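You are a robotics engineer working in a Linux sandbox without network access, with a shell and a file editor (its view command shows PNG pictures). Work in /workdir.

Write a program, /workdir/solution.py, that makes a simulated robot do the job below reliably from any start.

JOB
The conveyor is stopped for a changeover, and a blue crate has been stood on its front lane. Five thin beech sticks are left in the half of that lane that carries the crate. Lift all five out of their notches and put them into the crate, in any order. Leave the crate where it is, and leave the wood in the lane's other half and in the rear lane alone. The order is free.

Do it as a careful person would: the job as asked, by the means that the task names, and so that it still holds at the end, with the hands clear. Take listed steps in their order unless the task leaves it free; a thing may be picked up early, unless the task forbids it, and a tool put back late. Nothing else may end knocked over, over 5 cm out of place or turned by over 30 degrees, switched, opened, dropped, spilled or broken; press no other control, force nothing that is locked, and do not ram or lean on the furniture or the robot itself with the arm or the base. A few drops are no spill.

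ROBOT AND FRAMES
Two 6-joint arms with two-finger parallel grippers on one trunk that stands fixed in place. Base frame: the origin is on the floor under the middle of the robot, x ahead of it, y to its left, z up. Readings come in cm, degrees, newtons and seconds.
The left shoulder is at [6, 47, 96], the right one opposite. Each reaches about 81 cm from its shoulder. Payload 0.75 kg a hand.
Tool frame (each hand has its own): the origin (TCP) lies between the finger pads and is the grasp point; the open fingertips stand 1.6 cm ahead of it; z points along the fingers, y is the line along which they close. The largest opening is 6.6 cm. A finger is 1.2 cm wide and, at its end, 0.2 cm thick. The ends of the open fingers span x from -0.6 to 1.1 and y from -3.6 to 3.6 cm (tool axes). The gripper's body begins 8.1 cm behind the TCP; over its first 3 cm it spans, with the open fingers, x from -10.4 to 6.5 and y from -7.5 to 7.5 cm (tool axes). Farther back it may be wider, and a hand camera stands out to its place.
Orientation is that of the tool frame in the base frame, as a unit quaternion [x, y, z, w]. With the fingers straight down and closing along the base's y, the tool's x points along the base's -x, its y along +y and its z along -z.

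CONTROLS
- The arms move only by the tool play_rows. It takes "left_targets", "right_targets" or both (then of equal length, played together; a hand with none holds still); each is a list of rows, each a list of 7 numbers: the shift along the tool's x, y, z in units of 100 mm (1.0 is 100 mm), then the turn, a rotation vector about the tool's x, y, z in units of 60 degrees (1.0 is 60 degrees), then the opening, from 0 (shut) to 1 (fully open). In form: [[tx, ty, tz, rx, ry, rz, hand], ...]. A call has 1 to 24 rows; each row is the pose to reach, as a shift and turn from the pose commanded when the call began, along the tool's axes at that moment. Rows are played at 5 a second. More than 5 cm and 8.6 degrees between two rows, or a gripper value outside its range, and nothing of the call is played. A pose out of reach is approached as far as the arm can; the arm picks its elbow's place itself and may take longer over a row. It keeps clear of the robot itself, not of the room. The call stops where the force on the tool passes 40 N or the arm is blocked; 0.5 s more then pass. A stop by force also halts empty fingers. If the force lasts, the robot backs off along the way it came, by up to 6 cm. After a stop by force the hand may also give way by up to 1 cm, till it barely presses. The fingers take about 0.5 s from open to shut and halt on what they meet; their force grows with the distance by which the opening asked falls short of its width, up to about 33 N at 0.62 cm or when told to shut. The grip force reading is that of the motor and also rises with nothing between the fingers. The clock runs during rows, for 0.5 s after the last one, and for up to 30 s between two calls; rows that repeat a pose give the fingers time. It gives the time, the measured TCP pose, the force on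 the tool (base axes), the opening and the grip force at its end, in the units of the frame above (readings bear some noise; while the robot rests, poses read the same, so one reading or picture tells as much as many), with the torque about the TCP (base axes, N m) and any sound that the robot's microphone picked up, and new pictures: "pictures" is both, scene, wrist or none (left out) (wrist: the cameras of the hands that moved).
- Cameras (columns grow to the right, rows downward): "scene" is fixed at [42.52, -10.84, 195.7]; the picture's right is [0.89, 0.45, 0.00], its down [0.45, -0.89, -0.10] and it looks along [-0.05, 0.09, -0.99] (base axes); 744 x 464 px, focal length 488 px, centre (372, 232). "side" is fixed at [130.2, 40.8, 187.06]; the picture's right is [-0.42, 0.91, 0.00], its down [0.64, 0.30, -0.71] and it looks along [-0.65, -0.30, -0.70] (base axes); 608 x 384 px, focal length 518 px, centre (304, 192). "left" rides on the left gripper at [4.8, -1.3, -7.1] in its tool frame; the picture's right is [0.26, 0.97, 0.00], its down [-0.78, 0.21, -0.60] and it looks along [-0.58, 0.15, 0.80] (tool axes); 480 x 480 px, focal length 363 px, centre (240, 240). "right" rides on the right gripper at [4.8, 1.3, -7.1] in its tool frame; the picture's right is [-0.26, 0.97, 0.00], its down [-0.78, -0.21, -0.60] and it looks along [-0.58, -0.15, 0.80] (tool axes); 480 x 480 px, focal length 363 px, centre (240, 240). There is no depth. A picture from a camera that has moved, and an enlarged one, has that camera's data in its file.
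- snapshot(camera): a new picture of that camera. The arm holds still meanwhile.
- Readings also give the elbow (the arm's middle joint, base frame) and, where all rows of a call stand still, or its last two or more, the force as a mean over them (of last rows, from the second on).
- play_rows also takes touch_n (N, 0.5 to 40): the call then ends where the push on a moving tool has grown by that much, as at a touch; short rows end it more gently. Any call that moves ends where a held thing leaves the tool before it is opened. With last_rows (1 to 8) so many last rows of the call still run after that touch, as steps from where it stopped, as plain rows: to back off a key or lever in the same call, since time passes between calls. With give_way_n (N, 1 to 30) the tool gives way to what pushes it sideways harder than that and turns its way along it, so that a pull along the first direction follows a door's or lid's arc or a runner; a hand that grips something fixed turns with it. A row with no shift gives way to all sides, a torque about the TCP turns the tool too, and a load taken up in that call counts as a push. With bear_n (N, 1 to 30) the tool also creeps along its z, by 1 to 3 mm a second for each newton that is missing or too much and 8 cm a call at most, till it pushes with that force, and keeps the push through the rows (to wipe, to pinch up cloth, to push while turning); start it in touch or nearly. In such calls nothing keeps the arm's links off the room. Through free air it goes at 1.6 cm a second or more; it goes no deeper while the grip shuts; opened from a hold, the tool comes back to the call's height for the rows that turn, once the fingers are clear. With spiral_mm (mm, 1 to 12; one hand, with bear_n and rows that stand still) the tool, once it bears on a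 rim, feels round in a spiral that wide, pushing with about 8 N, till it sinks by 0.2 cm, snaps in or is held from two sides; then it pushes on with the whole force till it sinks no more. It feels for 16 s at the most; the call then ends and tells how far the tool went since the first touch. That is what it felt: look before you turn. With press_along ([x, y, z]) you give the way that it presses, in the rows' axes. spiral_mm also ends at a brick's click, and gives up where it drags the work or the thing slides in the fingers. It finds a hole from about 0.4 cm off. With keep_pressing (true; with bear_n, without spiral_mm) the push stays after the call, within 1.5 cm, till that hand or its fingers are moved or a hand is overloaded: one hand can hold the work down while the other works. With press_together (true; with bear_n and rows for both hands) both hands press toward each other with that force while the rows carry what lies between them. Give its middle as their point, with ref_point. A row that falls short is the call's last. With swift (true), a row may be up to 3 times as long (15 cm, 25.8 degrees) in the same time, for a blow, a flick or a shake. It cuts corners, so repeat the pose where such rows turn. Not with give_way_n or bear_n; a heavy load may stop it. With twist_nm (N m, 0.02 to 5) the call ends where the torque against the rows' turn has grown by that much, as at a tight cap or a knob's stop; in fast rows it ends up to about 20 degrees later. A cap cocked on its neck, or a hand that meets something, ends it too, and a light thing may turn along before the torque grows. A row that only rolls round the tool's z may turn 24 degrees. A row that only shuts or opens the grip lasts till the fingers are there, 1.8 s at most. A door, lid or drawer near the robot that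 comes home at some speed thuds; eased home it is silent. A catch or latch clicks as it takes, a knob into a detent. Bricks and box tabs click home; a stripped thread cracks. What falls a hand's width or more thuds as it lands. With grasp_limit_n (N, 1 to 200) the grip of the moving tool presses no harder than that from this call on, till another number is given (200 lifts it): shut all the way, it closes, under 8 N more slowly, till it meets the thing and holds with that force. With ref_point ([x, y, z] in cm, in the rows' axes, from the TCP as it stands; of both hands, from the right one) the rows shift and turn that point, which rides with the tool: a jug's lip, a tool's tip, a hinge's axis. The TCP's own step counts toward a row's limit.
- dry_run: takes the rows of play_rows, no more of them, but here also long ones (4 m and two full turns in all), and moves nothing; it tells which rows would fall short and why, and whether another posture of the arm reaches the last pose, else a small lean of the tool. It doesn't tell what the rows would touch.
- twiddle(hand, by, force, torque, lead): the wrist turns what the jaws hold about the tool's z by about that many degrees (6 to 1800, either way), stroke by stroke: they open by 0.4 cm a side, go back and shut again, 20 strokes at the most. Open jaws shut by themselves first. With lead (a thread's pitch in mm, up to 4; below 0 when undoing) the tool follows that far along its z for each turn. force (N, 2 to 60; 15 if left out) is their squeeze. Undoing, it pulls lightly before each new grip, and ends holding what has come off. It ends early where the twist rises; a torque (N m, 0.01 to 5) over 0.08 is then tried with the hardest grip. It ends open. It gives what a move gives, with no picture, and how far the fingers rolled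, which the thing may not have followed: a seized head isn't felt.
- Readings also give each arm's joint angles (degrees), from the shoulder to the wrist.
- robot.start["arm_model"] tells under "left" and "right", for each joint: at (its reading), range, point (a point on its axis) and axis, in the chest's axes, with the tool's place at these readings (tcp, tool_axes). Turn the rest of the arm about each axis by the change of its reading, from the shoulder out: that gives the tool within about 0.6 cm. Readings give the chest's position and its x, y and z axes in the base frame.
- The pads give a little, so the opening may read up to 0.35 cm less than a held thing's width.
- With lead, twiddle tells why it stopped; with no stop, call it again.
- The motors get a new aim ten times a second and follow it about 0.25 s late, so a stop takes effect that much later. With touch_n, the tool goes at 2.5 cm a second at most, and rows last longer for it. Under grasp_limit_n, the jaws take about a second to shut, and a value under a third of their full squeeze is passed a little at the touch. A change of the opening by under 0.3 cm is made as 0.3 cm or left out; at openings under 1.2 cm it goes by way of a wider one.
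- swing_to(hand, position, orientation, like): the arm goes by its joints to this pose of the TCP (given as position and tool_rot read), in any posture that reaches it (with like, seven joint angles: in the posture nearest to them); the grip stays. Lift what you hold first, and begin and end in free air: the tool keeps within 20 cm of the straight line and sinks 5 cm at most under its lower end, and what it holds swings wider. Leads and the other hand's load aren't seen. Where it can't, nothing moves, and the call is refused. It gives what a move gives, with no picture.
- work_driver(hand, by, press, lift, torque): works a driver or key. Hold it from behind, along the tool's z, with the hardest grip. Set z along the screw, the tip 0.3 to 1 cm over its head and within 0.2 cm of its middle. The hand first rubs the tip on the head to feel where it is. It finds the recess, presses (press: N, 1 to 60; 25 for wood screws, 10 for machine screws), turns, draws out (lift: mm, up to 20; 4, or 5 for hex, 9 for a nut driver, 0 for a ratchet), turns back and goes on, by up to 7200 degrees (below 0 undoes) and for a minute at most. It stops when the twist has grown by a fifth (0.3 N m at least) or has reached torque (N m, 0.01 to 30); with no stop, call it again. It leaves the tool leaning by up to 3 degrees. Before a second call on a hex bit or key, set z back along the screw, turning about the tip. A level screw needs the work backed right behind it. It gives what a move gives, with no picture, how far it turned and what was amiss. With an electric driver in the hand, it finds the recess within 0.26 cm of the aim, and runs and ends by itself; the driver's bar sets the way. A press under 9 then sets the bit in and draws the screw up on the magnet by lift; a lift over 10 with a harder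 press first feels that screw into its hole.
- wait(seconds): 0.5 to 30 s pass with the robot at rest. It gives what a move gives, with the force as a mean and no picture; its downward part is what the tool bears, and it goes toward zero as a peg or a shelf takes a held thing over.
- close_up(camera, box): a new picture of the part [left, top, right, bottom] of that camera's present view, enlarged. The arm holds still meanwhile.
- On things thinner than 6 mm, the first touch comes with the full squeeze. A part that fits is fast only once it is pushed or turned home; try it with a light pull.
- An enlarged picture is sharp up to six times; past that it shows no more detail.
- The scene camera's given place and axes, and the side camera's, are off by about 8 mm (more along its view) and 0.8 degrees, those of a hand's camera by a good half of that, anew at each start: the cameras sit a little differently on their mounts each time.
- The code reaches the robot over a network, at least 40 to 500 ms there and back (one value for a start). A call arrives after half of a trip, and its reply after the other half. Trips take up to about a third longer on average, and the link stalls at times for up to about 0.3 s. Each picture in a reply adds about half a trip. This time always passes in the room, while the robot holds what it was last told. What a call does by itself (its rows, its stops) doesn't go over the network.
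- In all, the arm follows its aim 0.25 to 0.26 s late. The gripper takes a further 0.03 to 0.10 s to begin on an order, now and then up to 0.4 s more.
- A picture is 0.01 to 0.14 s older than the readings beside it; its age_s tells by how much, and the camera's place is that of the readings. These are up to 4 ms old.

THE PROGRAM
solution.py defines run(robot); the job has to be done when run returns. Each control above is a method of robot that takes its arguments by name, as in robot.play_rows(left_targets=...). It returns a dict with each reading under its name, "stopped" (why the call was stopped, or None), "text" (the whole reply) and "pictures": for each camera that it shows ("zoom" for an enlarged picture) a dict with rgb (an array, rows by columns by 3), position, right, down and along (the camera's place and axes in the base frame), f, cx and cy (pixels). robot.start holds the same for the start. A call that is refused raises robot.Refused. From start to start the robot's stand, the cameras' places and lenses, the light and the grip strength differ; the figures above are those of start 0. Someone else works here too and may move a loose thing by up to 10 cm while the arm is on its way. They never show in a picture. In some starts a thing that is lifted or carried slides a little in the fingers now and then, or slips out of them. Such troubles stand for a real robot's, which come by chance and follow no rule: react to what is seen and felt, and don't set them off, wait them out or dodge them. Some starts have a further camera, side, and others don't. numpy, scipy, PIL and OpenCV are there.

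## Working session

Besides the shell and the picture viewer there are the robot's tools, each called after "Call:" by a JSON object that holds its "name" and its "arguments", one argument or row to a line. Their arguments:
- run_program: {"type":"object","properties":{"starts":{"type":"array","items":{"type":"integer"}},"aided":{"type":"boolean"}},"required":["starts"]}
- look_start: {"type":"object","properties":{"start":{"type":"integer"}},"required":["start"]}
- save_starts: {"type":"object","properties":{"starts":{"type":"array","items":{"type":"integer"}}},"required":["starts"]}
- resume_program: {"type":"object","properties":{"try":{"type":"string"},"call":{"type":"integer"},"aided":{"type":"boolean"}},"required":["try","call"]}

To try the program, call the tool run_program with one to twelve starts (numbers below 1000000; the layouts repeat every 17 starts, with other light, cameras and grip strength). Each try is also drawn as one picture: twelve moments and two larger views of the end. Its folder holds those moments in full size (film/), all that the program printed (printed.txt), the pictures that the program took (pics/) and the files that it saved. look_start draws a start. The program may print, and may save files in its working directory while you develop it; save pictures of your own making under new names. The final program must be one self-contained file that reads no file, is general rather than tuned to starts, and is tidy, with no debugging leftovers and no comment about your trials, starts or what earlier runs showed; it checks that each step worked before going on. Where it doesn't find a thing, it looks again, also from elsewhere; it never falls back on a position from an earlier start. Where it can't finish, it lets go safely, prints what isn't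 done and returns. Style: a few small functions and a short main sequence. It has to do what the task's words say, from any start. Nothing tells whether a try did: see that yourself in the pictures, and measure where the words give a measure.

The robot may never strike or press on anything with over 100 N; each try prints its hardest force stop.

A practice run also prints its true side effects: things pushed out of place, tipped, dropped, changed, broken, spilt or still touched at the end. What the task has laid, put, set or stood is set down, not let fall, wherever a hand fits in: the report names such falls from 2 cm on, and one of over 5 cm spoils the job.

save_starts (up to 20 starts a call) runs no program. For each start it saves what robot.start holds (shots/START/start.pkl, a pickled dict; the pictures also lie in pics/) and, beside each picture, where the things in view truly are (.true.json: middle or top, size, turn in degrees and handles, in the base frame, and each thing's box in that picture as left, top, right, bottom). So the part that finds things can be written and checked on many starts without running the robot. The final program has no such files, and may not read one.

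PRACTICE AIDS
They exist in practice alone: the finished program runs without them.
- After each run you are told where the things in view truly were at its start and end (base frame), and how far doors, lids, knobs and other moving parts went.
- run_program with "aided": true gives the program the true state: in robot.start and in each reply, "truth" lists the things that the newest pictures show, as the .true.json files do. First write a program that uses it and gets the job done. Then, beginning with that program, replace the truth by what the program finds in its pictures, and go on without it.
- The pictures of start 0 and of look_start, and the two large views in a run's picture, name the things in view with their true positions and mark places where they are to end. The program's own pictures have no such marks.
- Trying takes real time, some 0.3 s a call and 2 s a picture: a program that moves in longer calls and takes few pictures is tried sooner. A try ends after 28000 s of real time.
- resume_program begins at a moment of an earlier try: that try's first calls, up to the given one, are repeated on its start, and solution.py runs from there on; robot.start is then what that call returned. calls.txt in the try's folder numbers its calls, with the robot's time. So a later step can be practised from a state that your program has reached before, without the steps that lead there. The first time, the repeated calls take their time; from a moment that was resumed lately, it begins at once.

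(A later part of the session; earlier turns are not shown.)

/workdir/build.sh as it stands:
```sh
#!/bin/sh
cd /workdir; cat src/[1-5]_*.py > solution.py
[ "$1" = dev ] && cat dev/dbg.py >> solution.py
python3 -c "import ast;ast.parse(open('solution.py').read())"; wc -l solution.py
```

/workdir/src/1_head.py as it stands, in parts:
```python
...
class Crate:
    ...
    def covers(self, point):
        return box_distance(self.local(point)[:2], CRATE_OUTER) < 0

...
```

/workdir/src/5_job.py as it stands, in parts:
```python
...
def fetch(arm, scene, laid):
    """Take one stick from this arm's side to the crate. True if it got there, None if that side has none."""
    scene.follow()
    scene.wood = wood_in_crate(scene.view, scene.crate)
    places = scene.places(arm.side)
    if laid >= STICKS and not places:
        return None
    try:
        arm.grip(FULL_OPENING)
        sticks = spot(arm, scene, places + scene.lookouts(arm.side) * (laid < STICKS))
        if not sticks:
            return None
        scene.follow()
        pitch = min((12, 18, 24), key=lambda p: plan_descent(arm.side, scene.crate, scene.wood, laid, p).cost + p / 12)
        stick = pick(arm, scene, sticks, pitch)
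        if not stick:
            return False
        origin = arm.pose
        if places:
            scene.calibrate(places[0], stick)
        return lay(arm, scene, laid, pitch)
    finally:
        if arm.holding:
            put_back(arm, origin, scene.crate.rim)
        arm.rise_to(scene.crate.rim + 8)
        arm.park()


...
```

```bash
cd /workdir; sed -i 's/        return box_distance(self.local(point)\[:2\], CRATE_OUTER) < 0/        return bool(box_distance(self.local(point)[:2], CRATE_OUTER) < 0)/' src/1_head.py; sed -i 's/places + scene.lookouts(arm.side) \* (laid < STICKS))/places + (scene.lookouts(arm.side) if laid < STICKS else []))/' src/5_job.py; ./build.sh dev; cat runs/010_start3/trace.txt runs/010_start7/trace.txt
```

```text
781 solution.py
 #4 places [[49.1,37.7,70.7] [49.0,31.0,70.7] [48.9,24.2,70.7]] crate [[41.2,1.0,72.0],-0.2] err[-0.8,-0.5,-1.8]
 #7 spot 6 [[[52.9,38.3,73.3],2.3,-0.4,41.8] [[53.0,31.4,73.5],1.5,-0.8,43.1] [[51.7,24.2,72.8],1.8,-3.0,40.6]]
  #8 plan_grasp [25.0 6.6] 12
   #12 fit_stick [[[52.4,39.4,72.6],2.6,3.2,43.4] 0.91] err[2.9,0.9,0.1] y0 t45 e3.6
   #14 fit_stick [[[52.3,39.2,72.7],2.5,1.1,44.8] 0.9] err[2.8,0.7,0.2] y0 t45 e3.6
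 #16 pick True w 1.9
 #16 calibrate [3.2,1.5,2.0] 1
    #21 fit_stick [[[44.1,2.9,99.4],-2.6,-7.1,75.1] 0.55] err[3.0,1.0,0.6] y-2 t69 e5.3
   #21 crate_under [-1.0,-0.4,0.0] err[2.1,0.7,0.2]
  #21 line_up D[[42.8,-1.4,76.9] -4.04 -3.89] w 1.85
  #43 set_down True [0.2,-0.0,0.5]
#51 fetch left 0 -> True
 #52 places [[52.2,32.5,72.7] [52.1,25.7,72.7]] crate [[44.3,3.0,74.0],-0.2] err[2.4,1.0,0.2]
cpu 6.38
 #4 places [[53.0,30.4,72.3] [53.1,23.8,72.3] [51.7,19.8,72.3]] crate [[46.2,-5.9,73.6],-0.1] err[-0.8,-2.4,-0.2]
 #7 spot 6 [[[53.7,32.0,71.5],-0.7,1.9,39.8] [[53.7,25.2,71.8],-0.5,1.4,42.0] [[53.8,18.2,71.3],0.7,-1.4,39.5]]
  #8 plan_grasp [10.0 6.6] 24
   #12 fit_stick [[[54.2,33.8,72.2],0.6,0.5,42.0] 0.93] err[-0.3,0.3,-0.3] y0 t45 e3.6
   #14 fit_stick [[[54.2,34.0,72.2],0.9,0.5,41.6] 0.93] err[-0.3,0.5,-0.3] y0 t45 e3.6
 #16 pick True w 1.63
 #16 calibrate [1.2,3.6,-0.1] 1
    #21 fit_stick [[[46.7,0.6,99.2],1.5,-0.8,67.4] 0.86] err[0.4,1.9,-0.7] y1 t68 e4.6
   #21 crate_under [-0.6,-1.5,0.0] err[-0.3,-0.3,-0.3]
  #21 line_up D[[45.6,-5.0,76.5] -9.04 -2.47] w 1.63
  #44 set_down True [0.3,-0.2,0.5]
#52 fetch left 0 -> True
 #53 places [[54.3,27.4,72.2] [54.1,23.4,72.2]] crate [[47.3,-2.2,73.5],-0.2] err[0.4,1.2,-0.3]
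cpu 5.87
```

Call:
{"name": "run_program", "arguments": {
  "starts": [3,7,20],
  "aided": true
}}

```text
start 3: the program ran to its end; ended at 476 s after 351 calls; force stops 5, the hardest at 40 N; side effects: none; picture: runs/011_start3/film.png
truly, at the start (base frame, cm): thin beech stretcher middle [49.5, 25.1, 72.5], turned 0.0 degrees; good crate top [42.0, 1.5, 75.0], turned 0.0 degrees; thin beech stretcher middle [49.6, 31.8, 72.5], turned 0.0 degrees; thin beech stretcher middle [49.5, 38.5, 72.5], turned 0.0 degrees; stained beech stretcher middle [49.4, -28.9, 72.5], turned 0.0 degrees; thin beech stretcher middle [49.6, -35.6, 72.5], turned 0.0 degrees; blue crate middle [42.0, 1.5, 82.3], turned 0.0 degrees
truly, at the end (base frame, cm): thin beech stretcher middle [40.4, -0.2, 76.6], turned 0.0 degrees; good crate top [42.0, 1.4, 75.0], turned 0.0 degrees; thin beech stretcher middle [40.3, -3.3, 76.6], turned 1.0 degrees; thin beech stretcher middle [40.2, -6.5, 76.6], turned -3.0 degrees; stained beech stretcher middle [40.0, 6.6, 76.6], turned 3.0 degrees; thin beech stretcher middle [41.1, 4.7, 76.6], turned 3.0 degrees; pressure knob middle [27.5, -55.7, 70.5], turned to 1440.0 degrees (shut 0.0, open 1440.0)
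truly, parts that move: pressure knob turns from 0 (shut) to 1440 (open) degrees: 1440 at the start, 1440 to 1440 on the way, 1440 at the end; walking beam slides from 0 (shut) to 67 (open) mm: 0 at the start, 0 to 0 on the way, -0 at the end; beam lift slides from 0 (shut) to 61 (open) mm: -0 at the start, -0 to -0 on the way, -0 at the end
All five sticks are in the crate.

start 7: the program ran to its end; ended at 305 s after 251 calls; force stops 0; side effects: none; picture: runs/011_start7/film.png
truly, at the start (base frame, cm): thin beech stretcher middle [54.5, 20.1, 72.5], turned 0.0 degrees; good crate top [47.0, -3.5, 75.0], turned 0.0 degrees; thin beech stretcher middle [54.6, 26.8, 72.5], turned 0.0 degrees; thin beech stretcher middle [54.5, 33.5, 72.5], turned 0.0 degrees; stained beech stretcher middle [54.4, -33.9, 72.5], turned 0.0 degrees; thin beech stretcher middle [54.5, -40.6, 72.5], turned 0.0 degrees; blue crate middle [47.0, -3.5, 82.3], turned 0.0 degrees
truly, at the end (base frame, cm): thin beech stretcher middle [44.6, -6.1, 76.6], turned 0.0 degrees; good crate top [46.7, -3.5, 75.0], turned 0.0 degrees; thin beech stretcher middle [44.8, -11.1, 76.6], turned 2.0 degrees; thin beech stretcher middle [45.0, -14.1, 76.6], turned 6.0 degrees; stained beech stretcher middle [44.8, 4.8, 76.6], turned 2.0 degrees; thin beech stretcher middle [44.9, 0.4, 76.6], turned 3.0 degrees
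truly, parts that move: walking beam slides from 0 (shut) to 67 (open) mm: 0 at the start, 0 to 0 on the way, 0 at the end; beam lift slides from 0 (shut) to 61 (open) mm: -0 at the start, -0 to -0 on the way, -0 at the end; pressure knob turns from 0 (shut) to 1440 (open) degrees: 1440 at the start, 1440 to 1440 on the way, 1440 at the end
All five sticks are in the crate.

start 20: the program ran to its end; ended at 433 s after 250 calls; force stops 0; side effects: none; picture: runs/011_start20/film.png
truly, at the start (base frame, cm): thin beech stretcher middle [49.5, 25.1, 72.5], turned 0.0 degrees; good crate top [42.0, 1.5, 75.0], turned 0.0 degrees; thin beech stretcher middle [49.6, 31.8, 72.5], turned 0.0 degrees; thin beech stretcher middle [49.5, 38.5, 72.5], turned 0.0 degrees; stained beech stretcher middle [49.4, -28.9, 72.5], turned 0.0 degrees; thin beech stretcher middle [49.6, -35.6, 72.5], turned 0.0 degrees; blue crate middle [42.0, 1.5, 82.3], turned 0.0 degrees
truly, at the end (base frame, cm): thin beech stretcher middle [40.1, 1.0, 76.6], turned -3.0 degrees; good crate top [42.0, 1.2, 75.0], turned 0.0 degrees; thin beech stretcher middle [39.9, -3.7, 76.6], turned -1.0 degrees; thin beech stretcher middle [39.8, -7.8, 76.6], turned -5.0 degrees; stained beech stretcher middle [39.3, 9.8, 76.6], turned 2.0 degrees; thin beech stretcher middle [39.8, 6.5, 76.6], turned 2.0 degrees; pressure knob middle [27.5, -55.7, 70.5], turned to 1440.0 degrees (shut 0.0, open 1440.0)
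truly, parts that move: pressure knob turns from 0 (shut) to 1440 (open) degrees: 1440 at the start, 1440 to 1440 on the way, 1440 at the end; walking beam slides from 0 (shut) to 67 (open) mm: 0 at the start, 0 to 0 on the way, 0 at the end; beam lift slides from 0 (shut) to 61 (open) mm: -0 at the start, -0 to -0 on the way, -0 at the end
All five sticks are in the crate.
```

```bash
cd /workdir; cat runs/011_start3/trace.txt | cut -c1-190
```

```text
 #4 places [[49.1,37.7,70.7] [49.0,31.0,70.7] [48.9,24.2,70.7]] crate [[41.2,1.0,72.0],-0.2] err[-0.8,-0.5,-1.8]
 #7 spot 6 [[[50.9,38.2,73.9],2.2,-4.2,43.5] [[55.4,31.3,72.4],0.9,2.8,40.6] [[51.4,24.8,74.3],2.0,-3.5,45.8]]
  #8 plan_grasp [25.0 6.6] 12
   #12 fit_stick [[[50.0,39.7,73.0],3.9,-1.2,45.9] 0.94] err[0.5,1.2,0.5] y0 t45 e3.6
   #14 fit_stick [[[50.3,39.6,73.0],3.3,-0.7,46.9] 0.95] err[0.8,1.1,0.5] y0 t45 e3.6
 #16 pick True w 1.82
 #16 calibrate [1.2,1.9,2.3] 1
    #21 fit_stick [[[41.6,1.4,99.8],-1.2,-9.1,79.5] 0.54] err[1.1,1.5,1.4] y-1 t73 e6.1
   #21 crate_under [-0.4,-0.3,0.0] err[0.6,1.2,0.5]
  #21 line_up D[[41.4,-0.9,77.2] -3.56 -3.95] w 1.82
  #42 set_down True [0.1,-0.2,0.8]
#50 fetch left 0 -> True
 #51 places [[50.2,32.9,73.0] [50.1,26.1,73.0]] crate [[42.4,3.0,74.3],-0.1] err[0.4,1.5,0.5]
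 #54 spot 5 [[[51.1,31.1,74.2],2.2,-3.3,44.6] [[51.3,24.4,74.1],2.2,-3.7,45.6]]
  #55 plan_grasp [25.0 6.6] 12
   #59 fit_stick [[[50.5,32.7,73.2],3.6,-0.8,46.2] 0.94] err[0.9,0.9,0.7] y0 t45 e3.6
   #61 fit_stick [[[50.3,32.7,73.2],3.4,-1.0,46.8] 0.95] err[0.7,0.9,0.7] y0 t45 e3.6
 #63 pick True w 1.82
 #63 calibrate [1.2,1.8,2.4] 2
    #68 fit_stick [[[42.0,4.7,99.2],-2.9,-8.6,86.7] 0.4] err[1.2,1.3,2.0] y-2 t80 e3.9
   #68 crate_under [-0.8,0.0,0.0] err[0.3,1.4,0.6]
  #68 line_up D[[41.0,2.8,77.3] -3.38 -3.74] w 1.82
   #82 land True 1.17
   #91 land True 1.63
  #91 set_down True [0.2,-0.4,1.6]
#99 fetch left 1 -> True
 #100 places [[50.1,26.0,73.1]] crate [[42.5,2.9,74.4],-0.2] err[0.5,1.4,0.6]
 #103 spot 4 [[[50.8,24.0,74.2],2.3,-2.6,44.8]]
  #104 plan_grasp [27.5 6.6] 12
   #108 fit_stick [[[50.3,25.8,73.2],3.7,-1.1,45.5] 0.97] err[0.8,0.7,0.7] y0 t45 e3.6
   #110 fit_stick [[[50.5,25.9,73.1],3.6,-1.1,45.2] 0.95] err[1.0,0.8,0.6] y0 t45 e3.6
 #112 pick True w 1.82
 #112 calibrate [1.3,1.7,2.3] 3
    #117 fit_stick [[[41.6,4.9,99.7],-2.9,-5.3,87.7] 0.4] err[1.1,1.3,0.7] y-2 t81 e4.0
   #117 crate_under [-0.2,0.0,0.0] err[0.9,1.3,0.6]
  #117 line_up D[[41.7,2.8,77.3] 0.26 -1.89] w 1.82
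  #141 set_down True [0.3,-0.2,-0.4]
#149 fetch left 2 -> True
 #150 places [] crate [[42.5,2.7,74.4],-0.1] err[0.5,1.3,0.6]
 #157 spot 3 []
#159 fetch left 3 -> None
 #160 places [[49.8,-27.6,73.1] [50.0,-34.4,73.1]] crate [[42.5,2.7,74.4],-0.0] err[0.5,1.3,0.6]
 #163 spot 5 [[[48.2,-28.4,72.8],-0.3,0.1,42.8] [[50.5,-28.4,71.7],-0.6,5.2,41.5] [[48.3,-35.1,73.1],-0.3,1.4,45.4]]
  #164 plan_grasp [15.0 6.6] 12
   #168 fit_stick [[[48.2,-28.6,73.0],-0.8,0.1,44.4] 1.03] err[-1.2,0.3,0.5] y0 t45 e3.6
   #170 fit_stick [[[48.6,-28.6,73.0],-1.1,0.5,44.2] 1.0] err[-0.8,0.3,0.5] y0 t45 e3.6
 #172 pick True w 1.82
 #172 calibrate [1.2,1.7,2.3] 4
   !#174 t234 [fetch lay] right [48.2,-29.2,85.7] w 0.0 the held thing left the tool; the comm []
#176 fetch right 3 -> False
 #177 places [[49.2,-29.5,73.0]] crate [[42.5,2.7,74.3],-0.1] err[0.5,1.3,0.5]
 #180 spot 4 [[[47.9,-29.8,74.0],2.5,3.1,25.7] [[48.4,-35.1,72.9],-0.1,0.5,44.7]]
  #181 plan_grasp [-15.0 6.6] 12
   #185 fit_stick [[[47.1,-30.0,75.1],1.8,3.8,24.1] 0.85] err[-1.9,0.3,1.0] y3 t157 e5.4
   #187 fit_stick [[[46.9,-30.0,75.6],1.9,6.9,22.0] 0.93] err[-2.1,0.3,1.5] y3 t157 e5.4
 #189 pick True w 3.58
 #189 calibrate [1.2,1.7,2.3] 4
   !#190 t258 [fetch lay] right [46.3,-30.1,77.0] w 1.82 the held thing left the tool; the comm []
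    #195 fit_stick [[[44.7,8.9,99.4],-1.4,-6.7,121.2] 0.89] err[1.0,1.2,1.1] y-1 t125 e4.3
   #195 crate_under [-3.5,-3.0,0.0] err[-2.3,-1.7,0.5]
  #195 line_up D[[38.4,4.9,77.3] 5.96 -3.83] w 1.82
   #210 land True 1.05
   #217 land True 1.04
  #217 set_down True [0.4,-0.1,1.0]
#225 fetch right 3 -> True
 #226 places [[49.9,-34.4,73.0]] crate [[42.5,2.7,74.3],-0.1] err[0.5,1.3,0.5]
 #229 spot 4 [[[48.4,-34.9,72.9],-0.4,0.1,43.5]]
  #230 plan_grasp [20.0 6.6] 18
   #234 fit_stick [[[48.5,-35.5,72.7],-1.1,0.1,44.2] 0.96] err[-1.1,0.1,0.2] y0 t45 e3.6
   #236 fit_stick [[[48.4,-35.4,72.9],-1.2,0.1,44.2] 0.93] err[-1.2,0.2,0.4] y0 t45 e3.6
 #238 pick True w 1.82
 #238 calibrate [1.2,1.7,2.3] 5
    #243 fit_stick [[[41.5,5.2,100.1],2.8,-3.0,119.3] 0.32] err[-0.7,1.1,2.9] y1 t112 e4.0
   #243 crate_under [-0.2,0.0,0.0] err[0.2,1.3,0.5]
  #243 line_up D[[41.0,4.2,77.2] 4.24 11.16] w 1.82
   #254 land False 4.62
  #254 set_down False [0.3,0.3,4.6]
    #262 fit_stick [[[41.5,6.0,99.6],1.9,-0.4,98.7] 0.43] err[-0.6,2.4,2.7] y1 t111 e3.7
   #262 crate_under [-0.5,0.0,0.0] err[-0.0,1.3,0.5]
  #262 line_up D[[40.8,4.2,77.2] 4.24 11.08] w 1.82
  #266 set_down False [0.2,-0.3,9.6]
    #273 fit_stick [[[41.5,6.1,99.0],2.0,1.1,99.5] 0.44] err[-0.6,2.5,2.6] y1 t111 e3.8
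   #273 crate_under [-0.4,0.0,0.0] err[0.6,1.3,0.5]
  #273 line_up D[[41.5,4.3,77.2] 4.28 11.33] w 1.82
  #277 set_down False [0.3,-0.3,9.6]
   !#291 t390 [put_back land] right [49.5,-36.6,76.2] w 1.82 the force on the tool passed its limit []
   !#293 t393 [put_back land] right [49.7,-36.7,75.8] w 1.82 the force on the tool passed its limit []
   !#294 t396 [put_back land] right [49.7,-36.7,75.6] w 1.82 the force on the tool passed its limit []
   !#296 t400 [put_back land] right [49.9,-36.7,75.3] w 1.82 the force on the tool passed its limit []
  #298 land True 1.44
 #300 put_back
#302 fetch right 4 -> False
 #303 places [] crate [[42.4,2.7,74.3],-0.0] err[0.4,1.3,0.5]
 #310 spot 3 [[[55.5,-34.9,72.5],5.8,-3.2,58.6]]
  #311 plan_grasp [2.5 6.6] 24
   #315 fit_stick [[[55.3,-36.1,73.4],4.0,-8.4,42.9] 0.62] err[5.0,-0.1,-1.7] y8 t70 e13.8
   #317 fit_stick [[[55.0,-35.9,75.1],5.7,-16.3,40.7] 0.68] err[4.7,0.1,0.0] y8 t70 e13.8
   !#318 t432 [pick approach] right [54.4,-35.7,75.2] w 6.6 the force on the tool passed its limit []
 #320 pick True w 1.82
    #325 fit_stick [[[37.8,4.5,99.7],-3.8,-5.9,99.4] 0.43] err[0.9,1.3,0.0] y-4 t104 e9.7
   #325 crate_under [3.1,0.0,0.0] err[4.2,1.3,0.5]
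  #325 line_up D[[45.1,4.9,77.3] 4.84 8.08] w 1.8
   #340 land True 1.89
  #340 set_down True [0.7,0.2,1.9]
#348 fetch right 4 -> True
 #349 places [] crate [[42.4,2.7,74.3],-0.1] err[0.4,1.3,0.5]
#349 fetch right 5 -> None
 #350 places [] crate [[42.4,2.7,74.3],-0.1] err[0.4,1.3,0.5]
#350 fetch left 5 -> None
 #351 places [] crate [[42.4,2.7,74.3],-0.1] err[0.4,1.3,0.5]
#351 fetch right 5 -> None
cpu 30.73
```

```bash
cd /workdir && cat build.sh && cat src/1_head.py src/2_see.py
```

```text
#!/bin/sh
cd /workdir; cat src/[1-5]_*.py > solution.py
[ "$1" = dev ] && cat dev/dbg.py >> solution.py
python3 -c "import ast;ast.parse(open('solution.py').read())"; wc -l solution.py
"""Lift five beech sticks off the conveyor's front lane and lay them in the blue crate.

A fixed camera finds the crate and the sticks, a hand camera guides each grasp, and the crate's
floor is found by touch. Lengths are in cm and angles in degrees, in the robot's base frame.
"""
from dataclasses import dataclass

import cv2
import numpy as np
from scipy import ndimage, optimize
from scipy.spatial.transform import Rotation

STICKS = 5
STICK_HALF = np.array([14.0, 1.6, 0.95])    # along, across the wide face, across the narrow face
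BEVEL = 0.12                                # radius of a stick's long edges
NOTCH = 1.3                                 # a stick's middle in its notch, below the top of the lane
HALF_LANE = 50.0                            # wood farther than this from the crate is left alone

CRATE_OUTER = np.array([20.0, 15.0])        # half sizes
CRATE_INNER = np.array([18.1, 13.1])
CRATE_HEIGHT = 17.0
CRATE_FLOOR = 1.2                           # inner floor above the crate's foot
STRIP = 0.25                                # the floor is mapped in lengthwise strips of this width
STRIPS = np.arange(-13.0, 13.1, STRIP)

SHOULDER = {"left": np.array([6.0, 47.0, 96.0]), "right": np.array([6.0, -47.0, 96.0])}
OUTWARD = {"left": 1, "right": -1}
FOREARM, WRIST_TO_TCP, FULL_OPENING = 30.0, 20.0, 6.6
HOLD = np.array([0.0, 0.0, -0.7])           # a held stick's middle, in the tool frame
UP = np.array([0.0, 0.0, 1.0])


class Trouble(Exception):
    """The job cannot go on."""


# ---------------------------------------------------------------- geometry

def turn(axis, degrees):
    """Rotation matrices about a base axis, for one angle or an array of them."""
    vector = np.multiply.outer(degrees, np.eye(3)["xyz".index(axis)])
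    return Rotation.from_rotvec(vector, degrees=True).as_matrix()


def hand_axes(lean=0.0, pitch=0.0, frame=np.eye(3)):
    """Tool axes with the fingers down: the wrist leans toward +y, the fingers pitch toward +x."""
    return frame @ turn("x", -np.asarray(lean, float)) @ turn("y", -pitch) @ np.diag([-1.0, 1.0, -1.0])


def box_distance(points, half):
    """Signed distance to a box that is centred on the origin."""
    beyond = np.abs(points) - half
    return np.linalg.norm(np.maximum(beyond, 0), axis=-1) + np.minimum(beyond.max(axis=-1), 0)


def ramp(values, low, high):
    return np.clip((values - low) / (high - low), 0, 1)


@dataclass
class Stick:
    centre: np.ndarray
    yaw: float
    slope: float = 0.0      # the far end lies lower by this angle
    spin: float = 45.0      # the wide face's angle from the level, about the long axis

    @property
    def frame(self):
        return turn("z", self.yaw) @ turn("y", self.slope)

    def distance(self, points):
        return box_distance((points - self.centre) @ self.frame @ turn("x", self.spin), STICK_HALF)


@dataclass
class Crate:
    foot: np.ndarray        # middle of the underside
    yaw: float

    @property
    def frame(self):
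        return turn("z", self.yaw)

    @property
    def rim(self):
        return self.foot[2] + CRATE_HEIGHT

    def local(self, points):
        return (points - self.foot) @ self.frame

    def world(self, points):
        return np.asarray(points) @ self.frame.T + self.foot

    def covers(self, point):
        return bool(box_distance(self.local(point)[:2], CRATE_OUTER) < 0)

    def wall_distance(self, points):
        local = self.local(points)
        ring = np.maximum(box_distance(local[..., :2], CRATE_OUTER), -box_distance(local[..., :2], CRATE_INNER))
        above = local[..., 2] - CRATE_HEIGHT
        return np.where(above > 0, np.hypot(np.maximum(ring, 0), above), ring)


# ---------------------------------------------------------------- seeing

class View:
    """A new picture with its camera, whose place is corrected by `shift`."""

    def __init__(self, robot, camera, shift=0.0):
        picture = robot.snapshot(camera=camera)["pictures"][camera]
        self.rgb = np.asarray(picture["rgb"], np.float32)
        self.position = np.asarray(picture["position"], float) + shift
        self.axes = np.array([picture[name] for name in ("right", "down", "along")], float)
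        self.f = float(picture["f"])
        self.middle = np.array([picture["cx"], picture["cy"]], float) - 0.5

    def project(self, points):
        local = (points - self.position) @ self.axes.T
        return self.middle + self.f * local[..., :2] / np.maximum(local[..., 2:], 0.5)

    def on_level(self, pixels, height):
        rays = np.insert((pixels - self.middle) / self.f, 2, 1.0, axis=-1) @ self.axes
        return self.position + rays * (height - self.position[2]) / rays[..., 2:]

    def shows(self, pixels):
        return np.all(np.abs(pixels - self.middle) < self.middle - 5, axis=-1)

    def softened(self, tolerance, point):
        """The picture, blurred to suit a tolerance in cm at a point, and that tolerance in pixels."""
        reach = max(tolerance * self.f / np.linalg.norm(point - self.position), 1.2)
        return cv2.GaussianBlur(self.rgb, (0, 0), reach / 2.2), reach


def sample(image, pixels):
    """The image's values at an array of pixel positions."""
    grid = pixels.reshape(-1, pixels.shape[-2], 2).astype(np.float32)
    return cv2.remap(image, grid, None, cv2.INTER_LINEAR).reshape(pixels.shape[:-1] + image.shape[2:])


def blueness(view):
    red, green, blue = np.moveaxis(cv2.GaussianBlur(view.rgb, (0, 0), 0.6), -1, 0)
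    return ramp((blue - red) / (blue + 15), 0.15, 0.35) * ramp((blue - green) / (blue + 15), 0.05, 0.17)


def woodness(colours):
    red, green, blue = np.moveaxis(colours, -1, 0)
    return ramp((red - blue) / (red + 15), 0.0, 0.12) * ramp((red - green) / (red + 15), -0.25, -0.15)


def crate_score(view, blue, crate, reach):
    """How well the crate's outline runs between blue and not blue, from 0 to 1."""
    corners = np.array([[x, y, z] for x in (-1, 1) for y in (-1, 1) for z in (0, 1)]) * [*CRATE_OUTER, CRATE_HEIGHT]
    hull = cv2.convexHull(view.project(crate.world(corners)).astype(np.float32))[:, 0]
    edges = np.roll(hull, -1, axis=0) - hull
    lengths = np.linalg.norm(edges, axis=1)
    outward = edges[:, ::-1] * [1, -1] / lengths[:, None]
    points = hull[:, None] + np.linspace(0.06, 0.94, 40)[:, None] * edges[:, None]
    contrast = sum(sample(blue, points - step * outward[:, None]) - sample(blue, points + step * outward[:, None])
                   for step in (0.4 * reach, reach))
    return np.average(contrast.mean(axis=1), weights=lengths) / 2


def fit_crate(view, guesses, free_height):
    """The crate's pose that fits the picture best, from the best of some guesses; None if none fits."""
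    blue = blueness(view)

    def crate_at(pose):
        return Crate(np.array([pose[0], pose[1], pose[3] if free_height else guesses[0].foot[2]]), pose[2])

    start = max(guesses, key=lambda crate: crate_score(view, blue, crate, 8))
    pose = np.array([*start.foot[:2], start.yaw, start.foot[2]][:4 if free_height else 3])
    for reach in (10, 4, 1.5):
        blurred = cv2.GaussianBlur(blue, (0, 0), reach / 2.5)
        simplex = pose + np.vstack([np.zeros(len(pose)), np.diag([1, 1, 2, 3][:len(pose)]) * reach / 6])
        pose = optimize.minimize(lambda trial: -crate_score(view, blurred, crate_at(trial), reach), pose,
                                 method="Nelder-Mead", options=dict(initial_simplex=simplex, xatol=0.02)).x
    return crate_at(pose) if crate_score(view, blue, crate_at(pose), 4) > 0.35 else None


def find_crate(view):
    """The crate's pose from the largest blue patch; its known size gives its height."""
    mask = cv2.morphologyEx((blueness(view) > 0.6).astype(np.uint8), cv2.MORPH_OPEN, np.ones((3, 3)))
    labels, count = ndimage.label(mask)
    if count == 0:
        return None
    patch = np.argwhere(labels == 1 + np.argmax(np.bincount(labels.ravel())[1:]))[:, ::-1].astype(float)
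    guesses = []
    for rim in np.arange(60.0, 120.0, 3.0):
        middle, size, yaw = cv2.minAreaRect(view.on_level(patch, rim)[:, :2].astype(np.float32))
        yaw = (yaw + 90 * (size[0] < size[1]) + 90) % 180 - 90
        guesses += [Crate(np.array([middle[0] + dx, middle[1] + dy, rim - CRATE_HEIGHT]), yaw)
                    for dx in (-1.5, 0, 1.5) for dy in (-3, -1.5, 0, 1.5, 3)]
    return fit_crate(view, guesses, free_height=True)


def follow_crate(view, crate):
    """Find the crate again near where it was, though an arm may hide a part of it."""
    shifts = np.arange(-12.0, 12.1, 2.0)
    guesses = [Crate(crate.foot + [dx, dy, 0], crate.yaw + yaw)
               for dx in shifts for dy in shifts for yaw in (-20, -10, 0, 10, 20) if np.hypot(dx, dy) <= 12]
    return fit_crate(view, guesses, free_height=False)


def wood_in_crate(view, crate):
    """Which strips of the crate's floor have wood on them."""
    warm = ramp((view.rgb[..., 0] - view.rgb[..., 2]) / (view.rgb[..., 2] + 15), -0.2, 0.0)
    floor = np.stack(np.meshgrid(np.arange(-17.5, 17.6, STRIP), STRIPS, [CRATE_FLOOR]), axis=-1)[:, :, 0]
    seen = np.min([sample(warm, view.project(crate.world(floor + lift * UP))) for lift in (0.3, 1.7)], axis=0)
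    long_runs = ndimage.binary_opening(seen > 0.5, np.ones((3, int(6 / STRIP))))
    return long_runs.mean(axis=1) > 0.3


def stick_lines(view, poses):
    """How the camera sees sticks at poses (x, y, z, yaw, slope, spin).

    Gives the way along each, the way across it, and the middles of its left, nearest and right long edges.
    """
    axes = turn("z", poses[:, 3]) @ turn("y", poses[:, 4]) @ turn("x", poses[:, 5])
    centres, along = poses[:, :3], axes[..., 0]
    across = np.cross(view.position - centres, along)
    across /= np.linalg.norm(across, axis=-1, keepdims=True)
    toward = np.cross(along, across)
    corners = np.array([[0, 1, 1], [0, 1, -1], [0, -1, -1], [0, -1, 1]]) * (STICK_HALF - BEVEL) @ axes.swapaxes(1, 2)
    depths = np.einsum("nki,ni->nk", (view.position - centres)[:, None] - corners, toward)
    bearings = np.einsum("nki,ni->nk", corners, across) / depths
    chosen = np.stack([bearings.argmin(axis=1), depths.argmin(axis=1), bearings.argmax(axis=1)], axis=1)
    rounding = BEVEL * np.stack([-across, toward, across], axis=1)
    return along, across, centres[:, None] + np.take_along_axis(corners, chosen[..., None], axis=1) + rounding


def stick_score(view, image, reach, poses, in_view, stations=24):
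    """How well the image shows a stick at each pose, if at least the part `in_view` of it should show."""
    along, across, lines = stick_lines(view, poses)

    def contrast(points, outward, shade, alone=0.0):
        """The colour step out of wood at rows of points; `shade` weighs brightness, `alone` shuns wood beyond."""
        pixels = view.project(points)
        way = view.project(points + 0.1 * outward) - pixels
        way *= reach / np.linalg.norm(way, axis=-1, keepdims=True)
        inner, outer, shown = sample(image, pixels - way), sample(image, pixels + way), view.shows(pixels)
        red, green, blue = np.moveaxis(inner - outer, -1, 0)
        step = np.sqrt((red - blue) ** 2 + 2 * (red - green) ** 2 + (shade * green) ** 2) / (inner[..., 0] + 30)
        edge = woodness(inner) * (1 - alone * woodness(outer)) * step / (step + 0.12)
        return np.mean(edge * shown, axis=-1) / np.maximum(shown.mean(axis=-1), in_view)

    points = lines[:, :, None] + np.linspace(-0.96, 0.96, stations)[:, None] * STICK_HALF[0] * along[:, None, None]
    left, ridge, right = (contrast(points[:, line], side * across[:, None], shade)
                          for line, side, shade in ((0, -1, 0.5), (1, 1, 2.0), (2, 1, 0.5)))
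    top = np.array([[0.7, 0.3, 0], [0.3, 0.7, 0], [0, 0.7, 0.3], [0, 0.3, 0.7]]) @ lines
    ends = sum(contrast(top + STICK_HALF[0] * way, way, 0.2, 0.7) for way in (along[:, None], -along[:, None]))
    ridge_apart = ramp(np.abs(np.einsum("nki,ni->nk", np.diff(lines, axis=1), across)).min(axis=1), 0.2, 0.5)
    return np.sqrt(left * right) * (1 + 0.25 * ends + 0.3 * ridge * ridge_apart)


def fit_stick(view, guess, spread, in_view=1.0):
    """Refine a stick's pose within about `spread` (x, y, z, yaw, slope, spin); also gives its score."""
    random = np.random.default_rng(0)
    prior = np.array([*guess.centre, guess.yaw, guess.slope, guess.spin])
    offset, scatter = np.zeros(6), np.eye(6)
    for tolerance in (0.6, 0.3, 0.12):
        image, reach = view.softened(tolerance, guess.centre)
        for _ in range(6):
            trials = random.multivariate_normal(offset, scatter, 400)
            scores = stick_score(view, image, reach, prior + trials * spread, in_view)
            best = trials[np.argsort(0.006 * (trials ** 2).sum(axis=1) - scores)[:30]]
            scatter = 0.3 * scatter + 0.7 * (best - offset).T @ (best - offset) / len(best)
            offset = best.mean(axis=0)
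    pose = prior + offset * spread
    return Stick(pose[:3], *pose[3:]), scores.max()


def find_sticks(view, middle, extent):
    """The sticks that lie about level with `middle` and within `extent` (x, y) of it."""
    image, reach = view.softened(0.6, middle)
    xs, ys = np.arange(-extent[0], extent[0] + 0.1, 3.0), np.arange(-extent[1], extent[1] + 0.1, 0.5)
    grids = [np.array([[*(middle + [x, y, 0]), yaw, 0, 45] for x in xs for y in ys]) for yaw in range(-44, 45, 4)]
    poses, scores = np.vstack(grids), np.hstack([stick_score(view, image, reach, grid, 1, 12) for grid in grids])
    sticks = []
    for _ in range(6):
        if scores.max() < 0.42:
            break
        pose = poses[np.argmax(scores)]
        guess = Stick(pose[:3], pose[3])
        stick, score = fit_stick(view, guess, [2, 0.5, 1.5, 2, 2.5, 15])
        scores[np.minimum(guess.distance(poses[:, :3]), stick.distance(poses[:, :3])) < 2.0] = 0
        if score > 0.5:
            sticks.append(stick)
    return sticks
```

```bash
cd /workdir && cat src/3_plan.py src/4_arm.py
```

```text
# ---------------------------------------------------------------- planning

BODY = np.array([[x, side * y, z] for side in (-1, 1) for x, y, z in (
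    (3.5, 7.5, -8.1), (-3.5, 7.5, -8.1), (3.5, 7.5, -11.1), (-3.5, 7.5, -11.1), (6.5, 3.0, -6.0),
    (6.5, 3.0, -11.1), (-10.4, 3.5, -8.1), (-10.4, 3.5, -13.0), (4.0, 4.0, -14.5), (-4.0, 4.0, -14.5))])


def hand_points(tcp, axes, opening):
    """Points on the gripper's body, then on the fingers' outer faces, for any array of poses."""
    fingers = [[0, side * (opening / 2 + 0.2 + 0.35 * (1.6 - z)), z]
               for side in (-1, 1) for z in (1.6, 0.6, -0.4, -1.4, -2.6, -4.0, -6.0)]
    return tcp[..., None, :] + np.vstack([BODY, fingers]) @ axes.swapaxes(-1, -2)


def forearm_points(side, tcp, axes):
    """Points on the forearm's axis, with the elbow up."""
    wrist = tcp - WRIST_TO_TCP * axes[..., 2]
    chord = wrist - SHOULDER[side]
    length = np.linalg.norm(chord, axis=-1, keepdims=True)
    rise = UP - chord * chord[..., 2:] / length ** 2
    rise /= np.linalg.norm(rise, axis=-1, keepdims=True)
    elbow = SHOULDER[side] + chord / 2 + rise * np.sqrt(np.maximum(FOREARM ** 2 - length ** 2 / 4, 0))
    return wrist[..., None, :] + np.linspace(0, 0.8, 9)[:, None] * (elbow - wrist)[..., None, :]


def crate_gap(side, tcp, axes, opening, crate):
    """The least room between the crate's walls and the hand or forearm."""
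    return np.minimum(crate.wall_distance(hand_points(tcp, axes, opening)).min(axis=-1),
                      crate.wall_distance(forearm_points(side, tcp, axes)).min(axis=-1) - 2.8)


def shortfall(gap, wanted):
    return np.maximum(wanted - gap, 0) ** 2


def reach_cost(side, tcp, axes):
    slack = 2 * FOREARM - np.linalg.norm(tcp - WRIST_TO_TCP * axes[..., 2] - SHOULDER[side], axis=-1)
    return 0.1 * shortfall(slack, 4.0) + 100 * shortfall(slack, 0.7)


def grasp_pose(stick, lean, pitch, back=0.0):
    """The pose that has the stick's middle between the pads, or one `back` cm short of it."""
    axes = hand_axes(lean, pitch, stick.frame)
    return stick.centre + (0.2 - back) * axes[..., 2], axes


def plan_grasp(side, stick, others, pitch, crate):
    """The lean and the opening that meet the stick's faces best while the hand stays clear."""
    leans, openings = np.arange(-45.0, 46.0, 2.5), (FULL_OPENING, 5.6, 4.8)
    tcp, axes = grasp_pose(stick, leans, pitch)
    off_wide_faces = np.abs((leans + stick.spin) % 180 - 90)
    misfit = np.minimum((off_wide_faces / 25) ** 2, 0.3 + ((90 - off_wide_faces) / 15) ** 2)
    costs = []
    for opening in openings:
        gap = np.min([crate_gap(side, *grasp_pose(stick, leans, pitch, back), opening, crate)
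                      for back in (0, 4, 9)], axis=0)
        hand = hand_points(tcp, axes, opening)
        costs.append(np.minimum(misfit, 3.5) + (leans / 27) ** 2 + reach_cost(side, tcp, axes)
                     + 1.5 * (FULL_OPENING - opening) + shortfall(gap, 3.5) + 10 * shortfall(gap, 1.5)
                     + shortfall(hand[:, :len(BODY), 2].min(axis=-1) - crate.foot[2], 1.0)
                     + sum(2 * shortfall(other.distance(hand).min(axis=-1), 0.3) for other in others))
    which_opening, which_lean = np.unravel_index(np.argmin(costs), np.shape(costs))
    return leans[which_lean], openings[which_opening]


def wood_gap(offsets, wood):
    """Signed distance across the crate from the wood that lies in it."""
    if not wood.any():
        return np.full(np.shape(offsets), 20.0)
    distance = (ndimage.distance_transform_edt(~wood) - ndimage.distance_transform_edt(wood)) * STRIP
    return np.interp(offsets, STRIPS, distance)


def cheapest_way(levels):
    """One cell of each cost map, from the last map to the first, at the least cost of cells and sidesteps."""
    step_cost = 0.02 * np.hypot(*np.mgrid[-4:5, -4:5]) ** 2
    totals = levels[:1]
    for level in levels[1:]:
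        totals.append(level + ndimage.grey_erosion(totals[-1], structure=-step_cost, mode="nearest"))
    shape = totals[-1].shape
    cells = [np.unravel_index(np.argmin(totals[-1]), shape)]
    for total in totals[-2::-1]:
        steps = np.abs(np.indices(shape) - np.reshape(cells[-1], (2, 1, 1)))
        onward = np.where(steps.max(axis=0) <= 4, total + 0.02 * (steps ** 2).sum(axis=0), np.inf)
        cells.append(np.unravel_index(np.argmin(onward), shape))
    return cells, totals[-1].min()


@dataclass
class Descent:
    path: list          # poses from over the crate to where the way goes straight down
    floor: tuple        # the pose in which the stick meets the floor
    rest: tuple         # where it is slid to from there, to leave room for the next
    cost: float


def plan_descent(side, crate, wood, laid, pitch):
    """Choose a free strip of the floor and the hand's lean at each level, for reach and for room."""
    offsets, leans = np.arange(-10.0, 10.1, 0.5), np.arange(-50.0, 51.0, 2.5)
    heights = CRATE_FLOOR + np.array([2.4, 5.5, 9.5, 13.5, 17.5, 21.5, 26.0])
    axes = np.broadcast_to(hand_axes(leans, pitch, crate.frame), (len(offsets), len(leans), 3, 3))
    tcps = [crate.world([[-1.4, y, height] for y in offsets])[:, None] - axes @ HOLD for height in heights]
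    gaps = [crate_gap(side, tcp, axes, 2.5, crate) for tcp in tcps]
    strain = [reach_cost(side, tcp, axes) + shortfall(gap, 3.3) + 10 * shortfall(gap, 2.0)
              for tcp, gap in zip(tcps, gaps)]

    hand = crate.local(hand_points(tcps[0], axes, 2.2)) - CRATE_FLOOR * UP
    strain[0] += (leans / 30) ** 2 + shortfall(-np.abs(leans) / 2.5, -9)
    strain[0] += 3 * shortfall(hand[..., :len(BODY), 2].min(axis=-1), 1.5)
    beside_wood = np.maximum(wood_gap(hand[..., 1], wood), hand[..., 2] - 2 * STICK_HALF[1]).min(axis=-1)
    crowding = 5 * shortfall(beside_wood, 0.9) + 5 * shortfall(wood_gap(offsets, wood), 2.5)[:, None]
    away = -OUTWARD[side] * offsets[:, None]
    cells, cost = cheapest_way([sum(strain[:3]) + crowding - 0.1 * away] + strain[3:])

    landing = away[cells[-1][0], 0]
    wood_ahead = STRIP * np.count_nonzero(wood & (-OUTWARD[side] * STRIPS > landing))
    farthest = CRATE_INNER[1] - 3.6 - min(1.5 * wood_ahead, 3.3 * laid) if laid < STICKS - 1 else landing
    resting = np.where((away >= landing) & (away <= max(farthest, landing)), strain[0] - 0.8 * away, np.inf)
    rest = np.unravel_index(np.argmin(resting), resting.shape)
    return Descent([(tcp[cell], axes[cell]) for tcp, cell in zip(tcps[::-1], cells)],
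                   (tcps[0][cells[-1]], axes[cells[-1]]), (tcps[0][rest], axes[rest]), cost + resting[rest])


# ---------------------------------------------------------------- moving

class Arm:
    """One arm. It keeps track of the commanded pose, from which the rows are reckoned."""

    def __init__(self, robot, side):
        self.robot, self.side = robot, side
        self.reply = robot.start
        self.opening = FULL_OPENING
        self.aim = self.pose

    @property
    def pose(self):
        return (np.array(self.reply[f"{self.side}_position"], float),
                Rotation.from_quat(self.reply[f"{self.side}_tool_rot"]).as_matrix())

    @property
    def height(self):
        return self.pose[0][2]

    @property
    def width(self):
        return self.reply[f"{self.side}_gripper_width"]

    @property
    def holding(self):
        return self.opening == 0 and self.width > 0.8

    def look(self):
        return View(self.robot, self.side)

    def play(self, poses):
        """Play up to 24 poses as rows; False if the call was stopped."""
        position, axes = self.aim
        rows = [[*((to - position) @ axes / 10), *Rotation.from_matrix(axes.T @ turned).as_rotvec(degrees=True) / 60,
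                 self.opening / FULL_OPENING] for to, turned in poses]
        self.reply = self.robot.play_rows(**{f"{self.side}_targets": np.array(rows).tolist()})
        self.aim = self.pose if self.reply["stopped"] or "out of reach" in self.reply["text"] else poses[-1]
        return not self.reply["stopped"]

    def line(self, pose, step):
        """Go straight to a pose at `step` cm a row; False if stopped on the way."""
        position, axes = self.aim
        way, swing = pose[0] - position, Rotation.from_matrix(axes.T @ pose[1]).as_rotvec(degrees=True)
        count = int(np.ceil(max(np.linalg.norm(way) / step, np.linalg.norm(swing) / min(6, 4 * step), 1)))
        rows = [(position + way * part, axes @ Rotation.from_rotvec(swing * part, degrees=True).as_matrix())
                for part in np.arange(1, count + 1) / count]
        return all(self.play(rows[first:first + 24]) for first in range(0, count, 24))

    def move(self, *poses, step=3.0):
        """Go through the poses; False if the way is blocked or a held stick is lost.

        The joints' friction can pass for a force, so one stop is not yet taken for a block.
        """
        loaded = self.holding
        for pose in poses:
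            arrived = any(self.line(pose, step) or self.holding != loaded for _ in range(3))
            if not arrived or self.holding != loaded:
                return False
        return True

    def shift(self, offset, step):
        return self.move((self.aim[0] + offset, self.aim[1]), step=step)

    def corrected(self, pose):
        """The command that brings the tool to a pose, if it keeps trailing its command as it does now."""
        (aim, aim_axes), (position, axes) = self.aim, self.pose
        return pose[0] + aim - position, aim_axes @ axes.T @ pose[1]

    def land(self, height):
        """Step straight down till the tool stays behind its command, as it does when it bears on something.

        Well above the expected `height` it takes a firmer push. False if nothing bears the stick near there.
        """
        least_lag = np.inf
        for _ in range(25):
            if self.height < height - 4 or not self.shift(-0.6 * UP, 0.3):
                break
            lag = self.height - self.aim[0][2]
            least_lag = min(least_lag, lag)
            if lag - least_lag > (1.0 if self.height < height + 1.5 else 2.0):
                return self.shift((lag - least_lag) * UP, 0.5) and self.height < height + 4.5
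        return False

    def grip(self, opening):
        self.opening = opening
        self.play([self.aim] * 2)

    def let_go(self):
        """Open just enough to free the stick and draw the fingers back from it."""
        self.grip(min(max(self.width + 1.2, 3.9), FULL_OPENING))
        self.shift(-5 * self.aim[1][:, 2], 1.5)

    def rise_to(self, height):
        return self.aim[0][2] >= height or self.shift((height - self.aim[0][2]) * UP, 3.0)

    def park(self):
        """Stand back beside the shoulder, out of the fixed cameras' way."""
        self.move((SHOULDER[self.side] * [1, 0.8, 1] + [16, 0, 12], hand_axes()), step=4.0)
```

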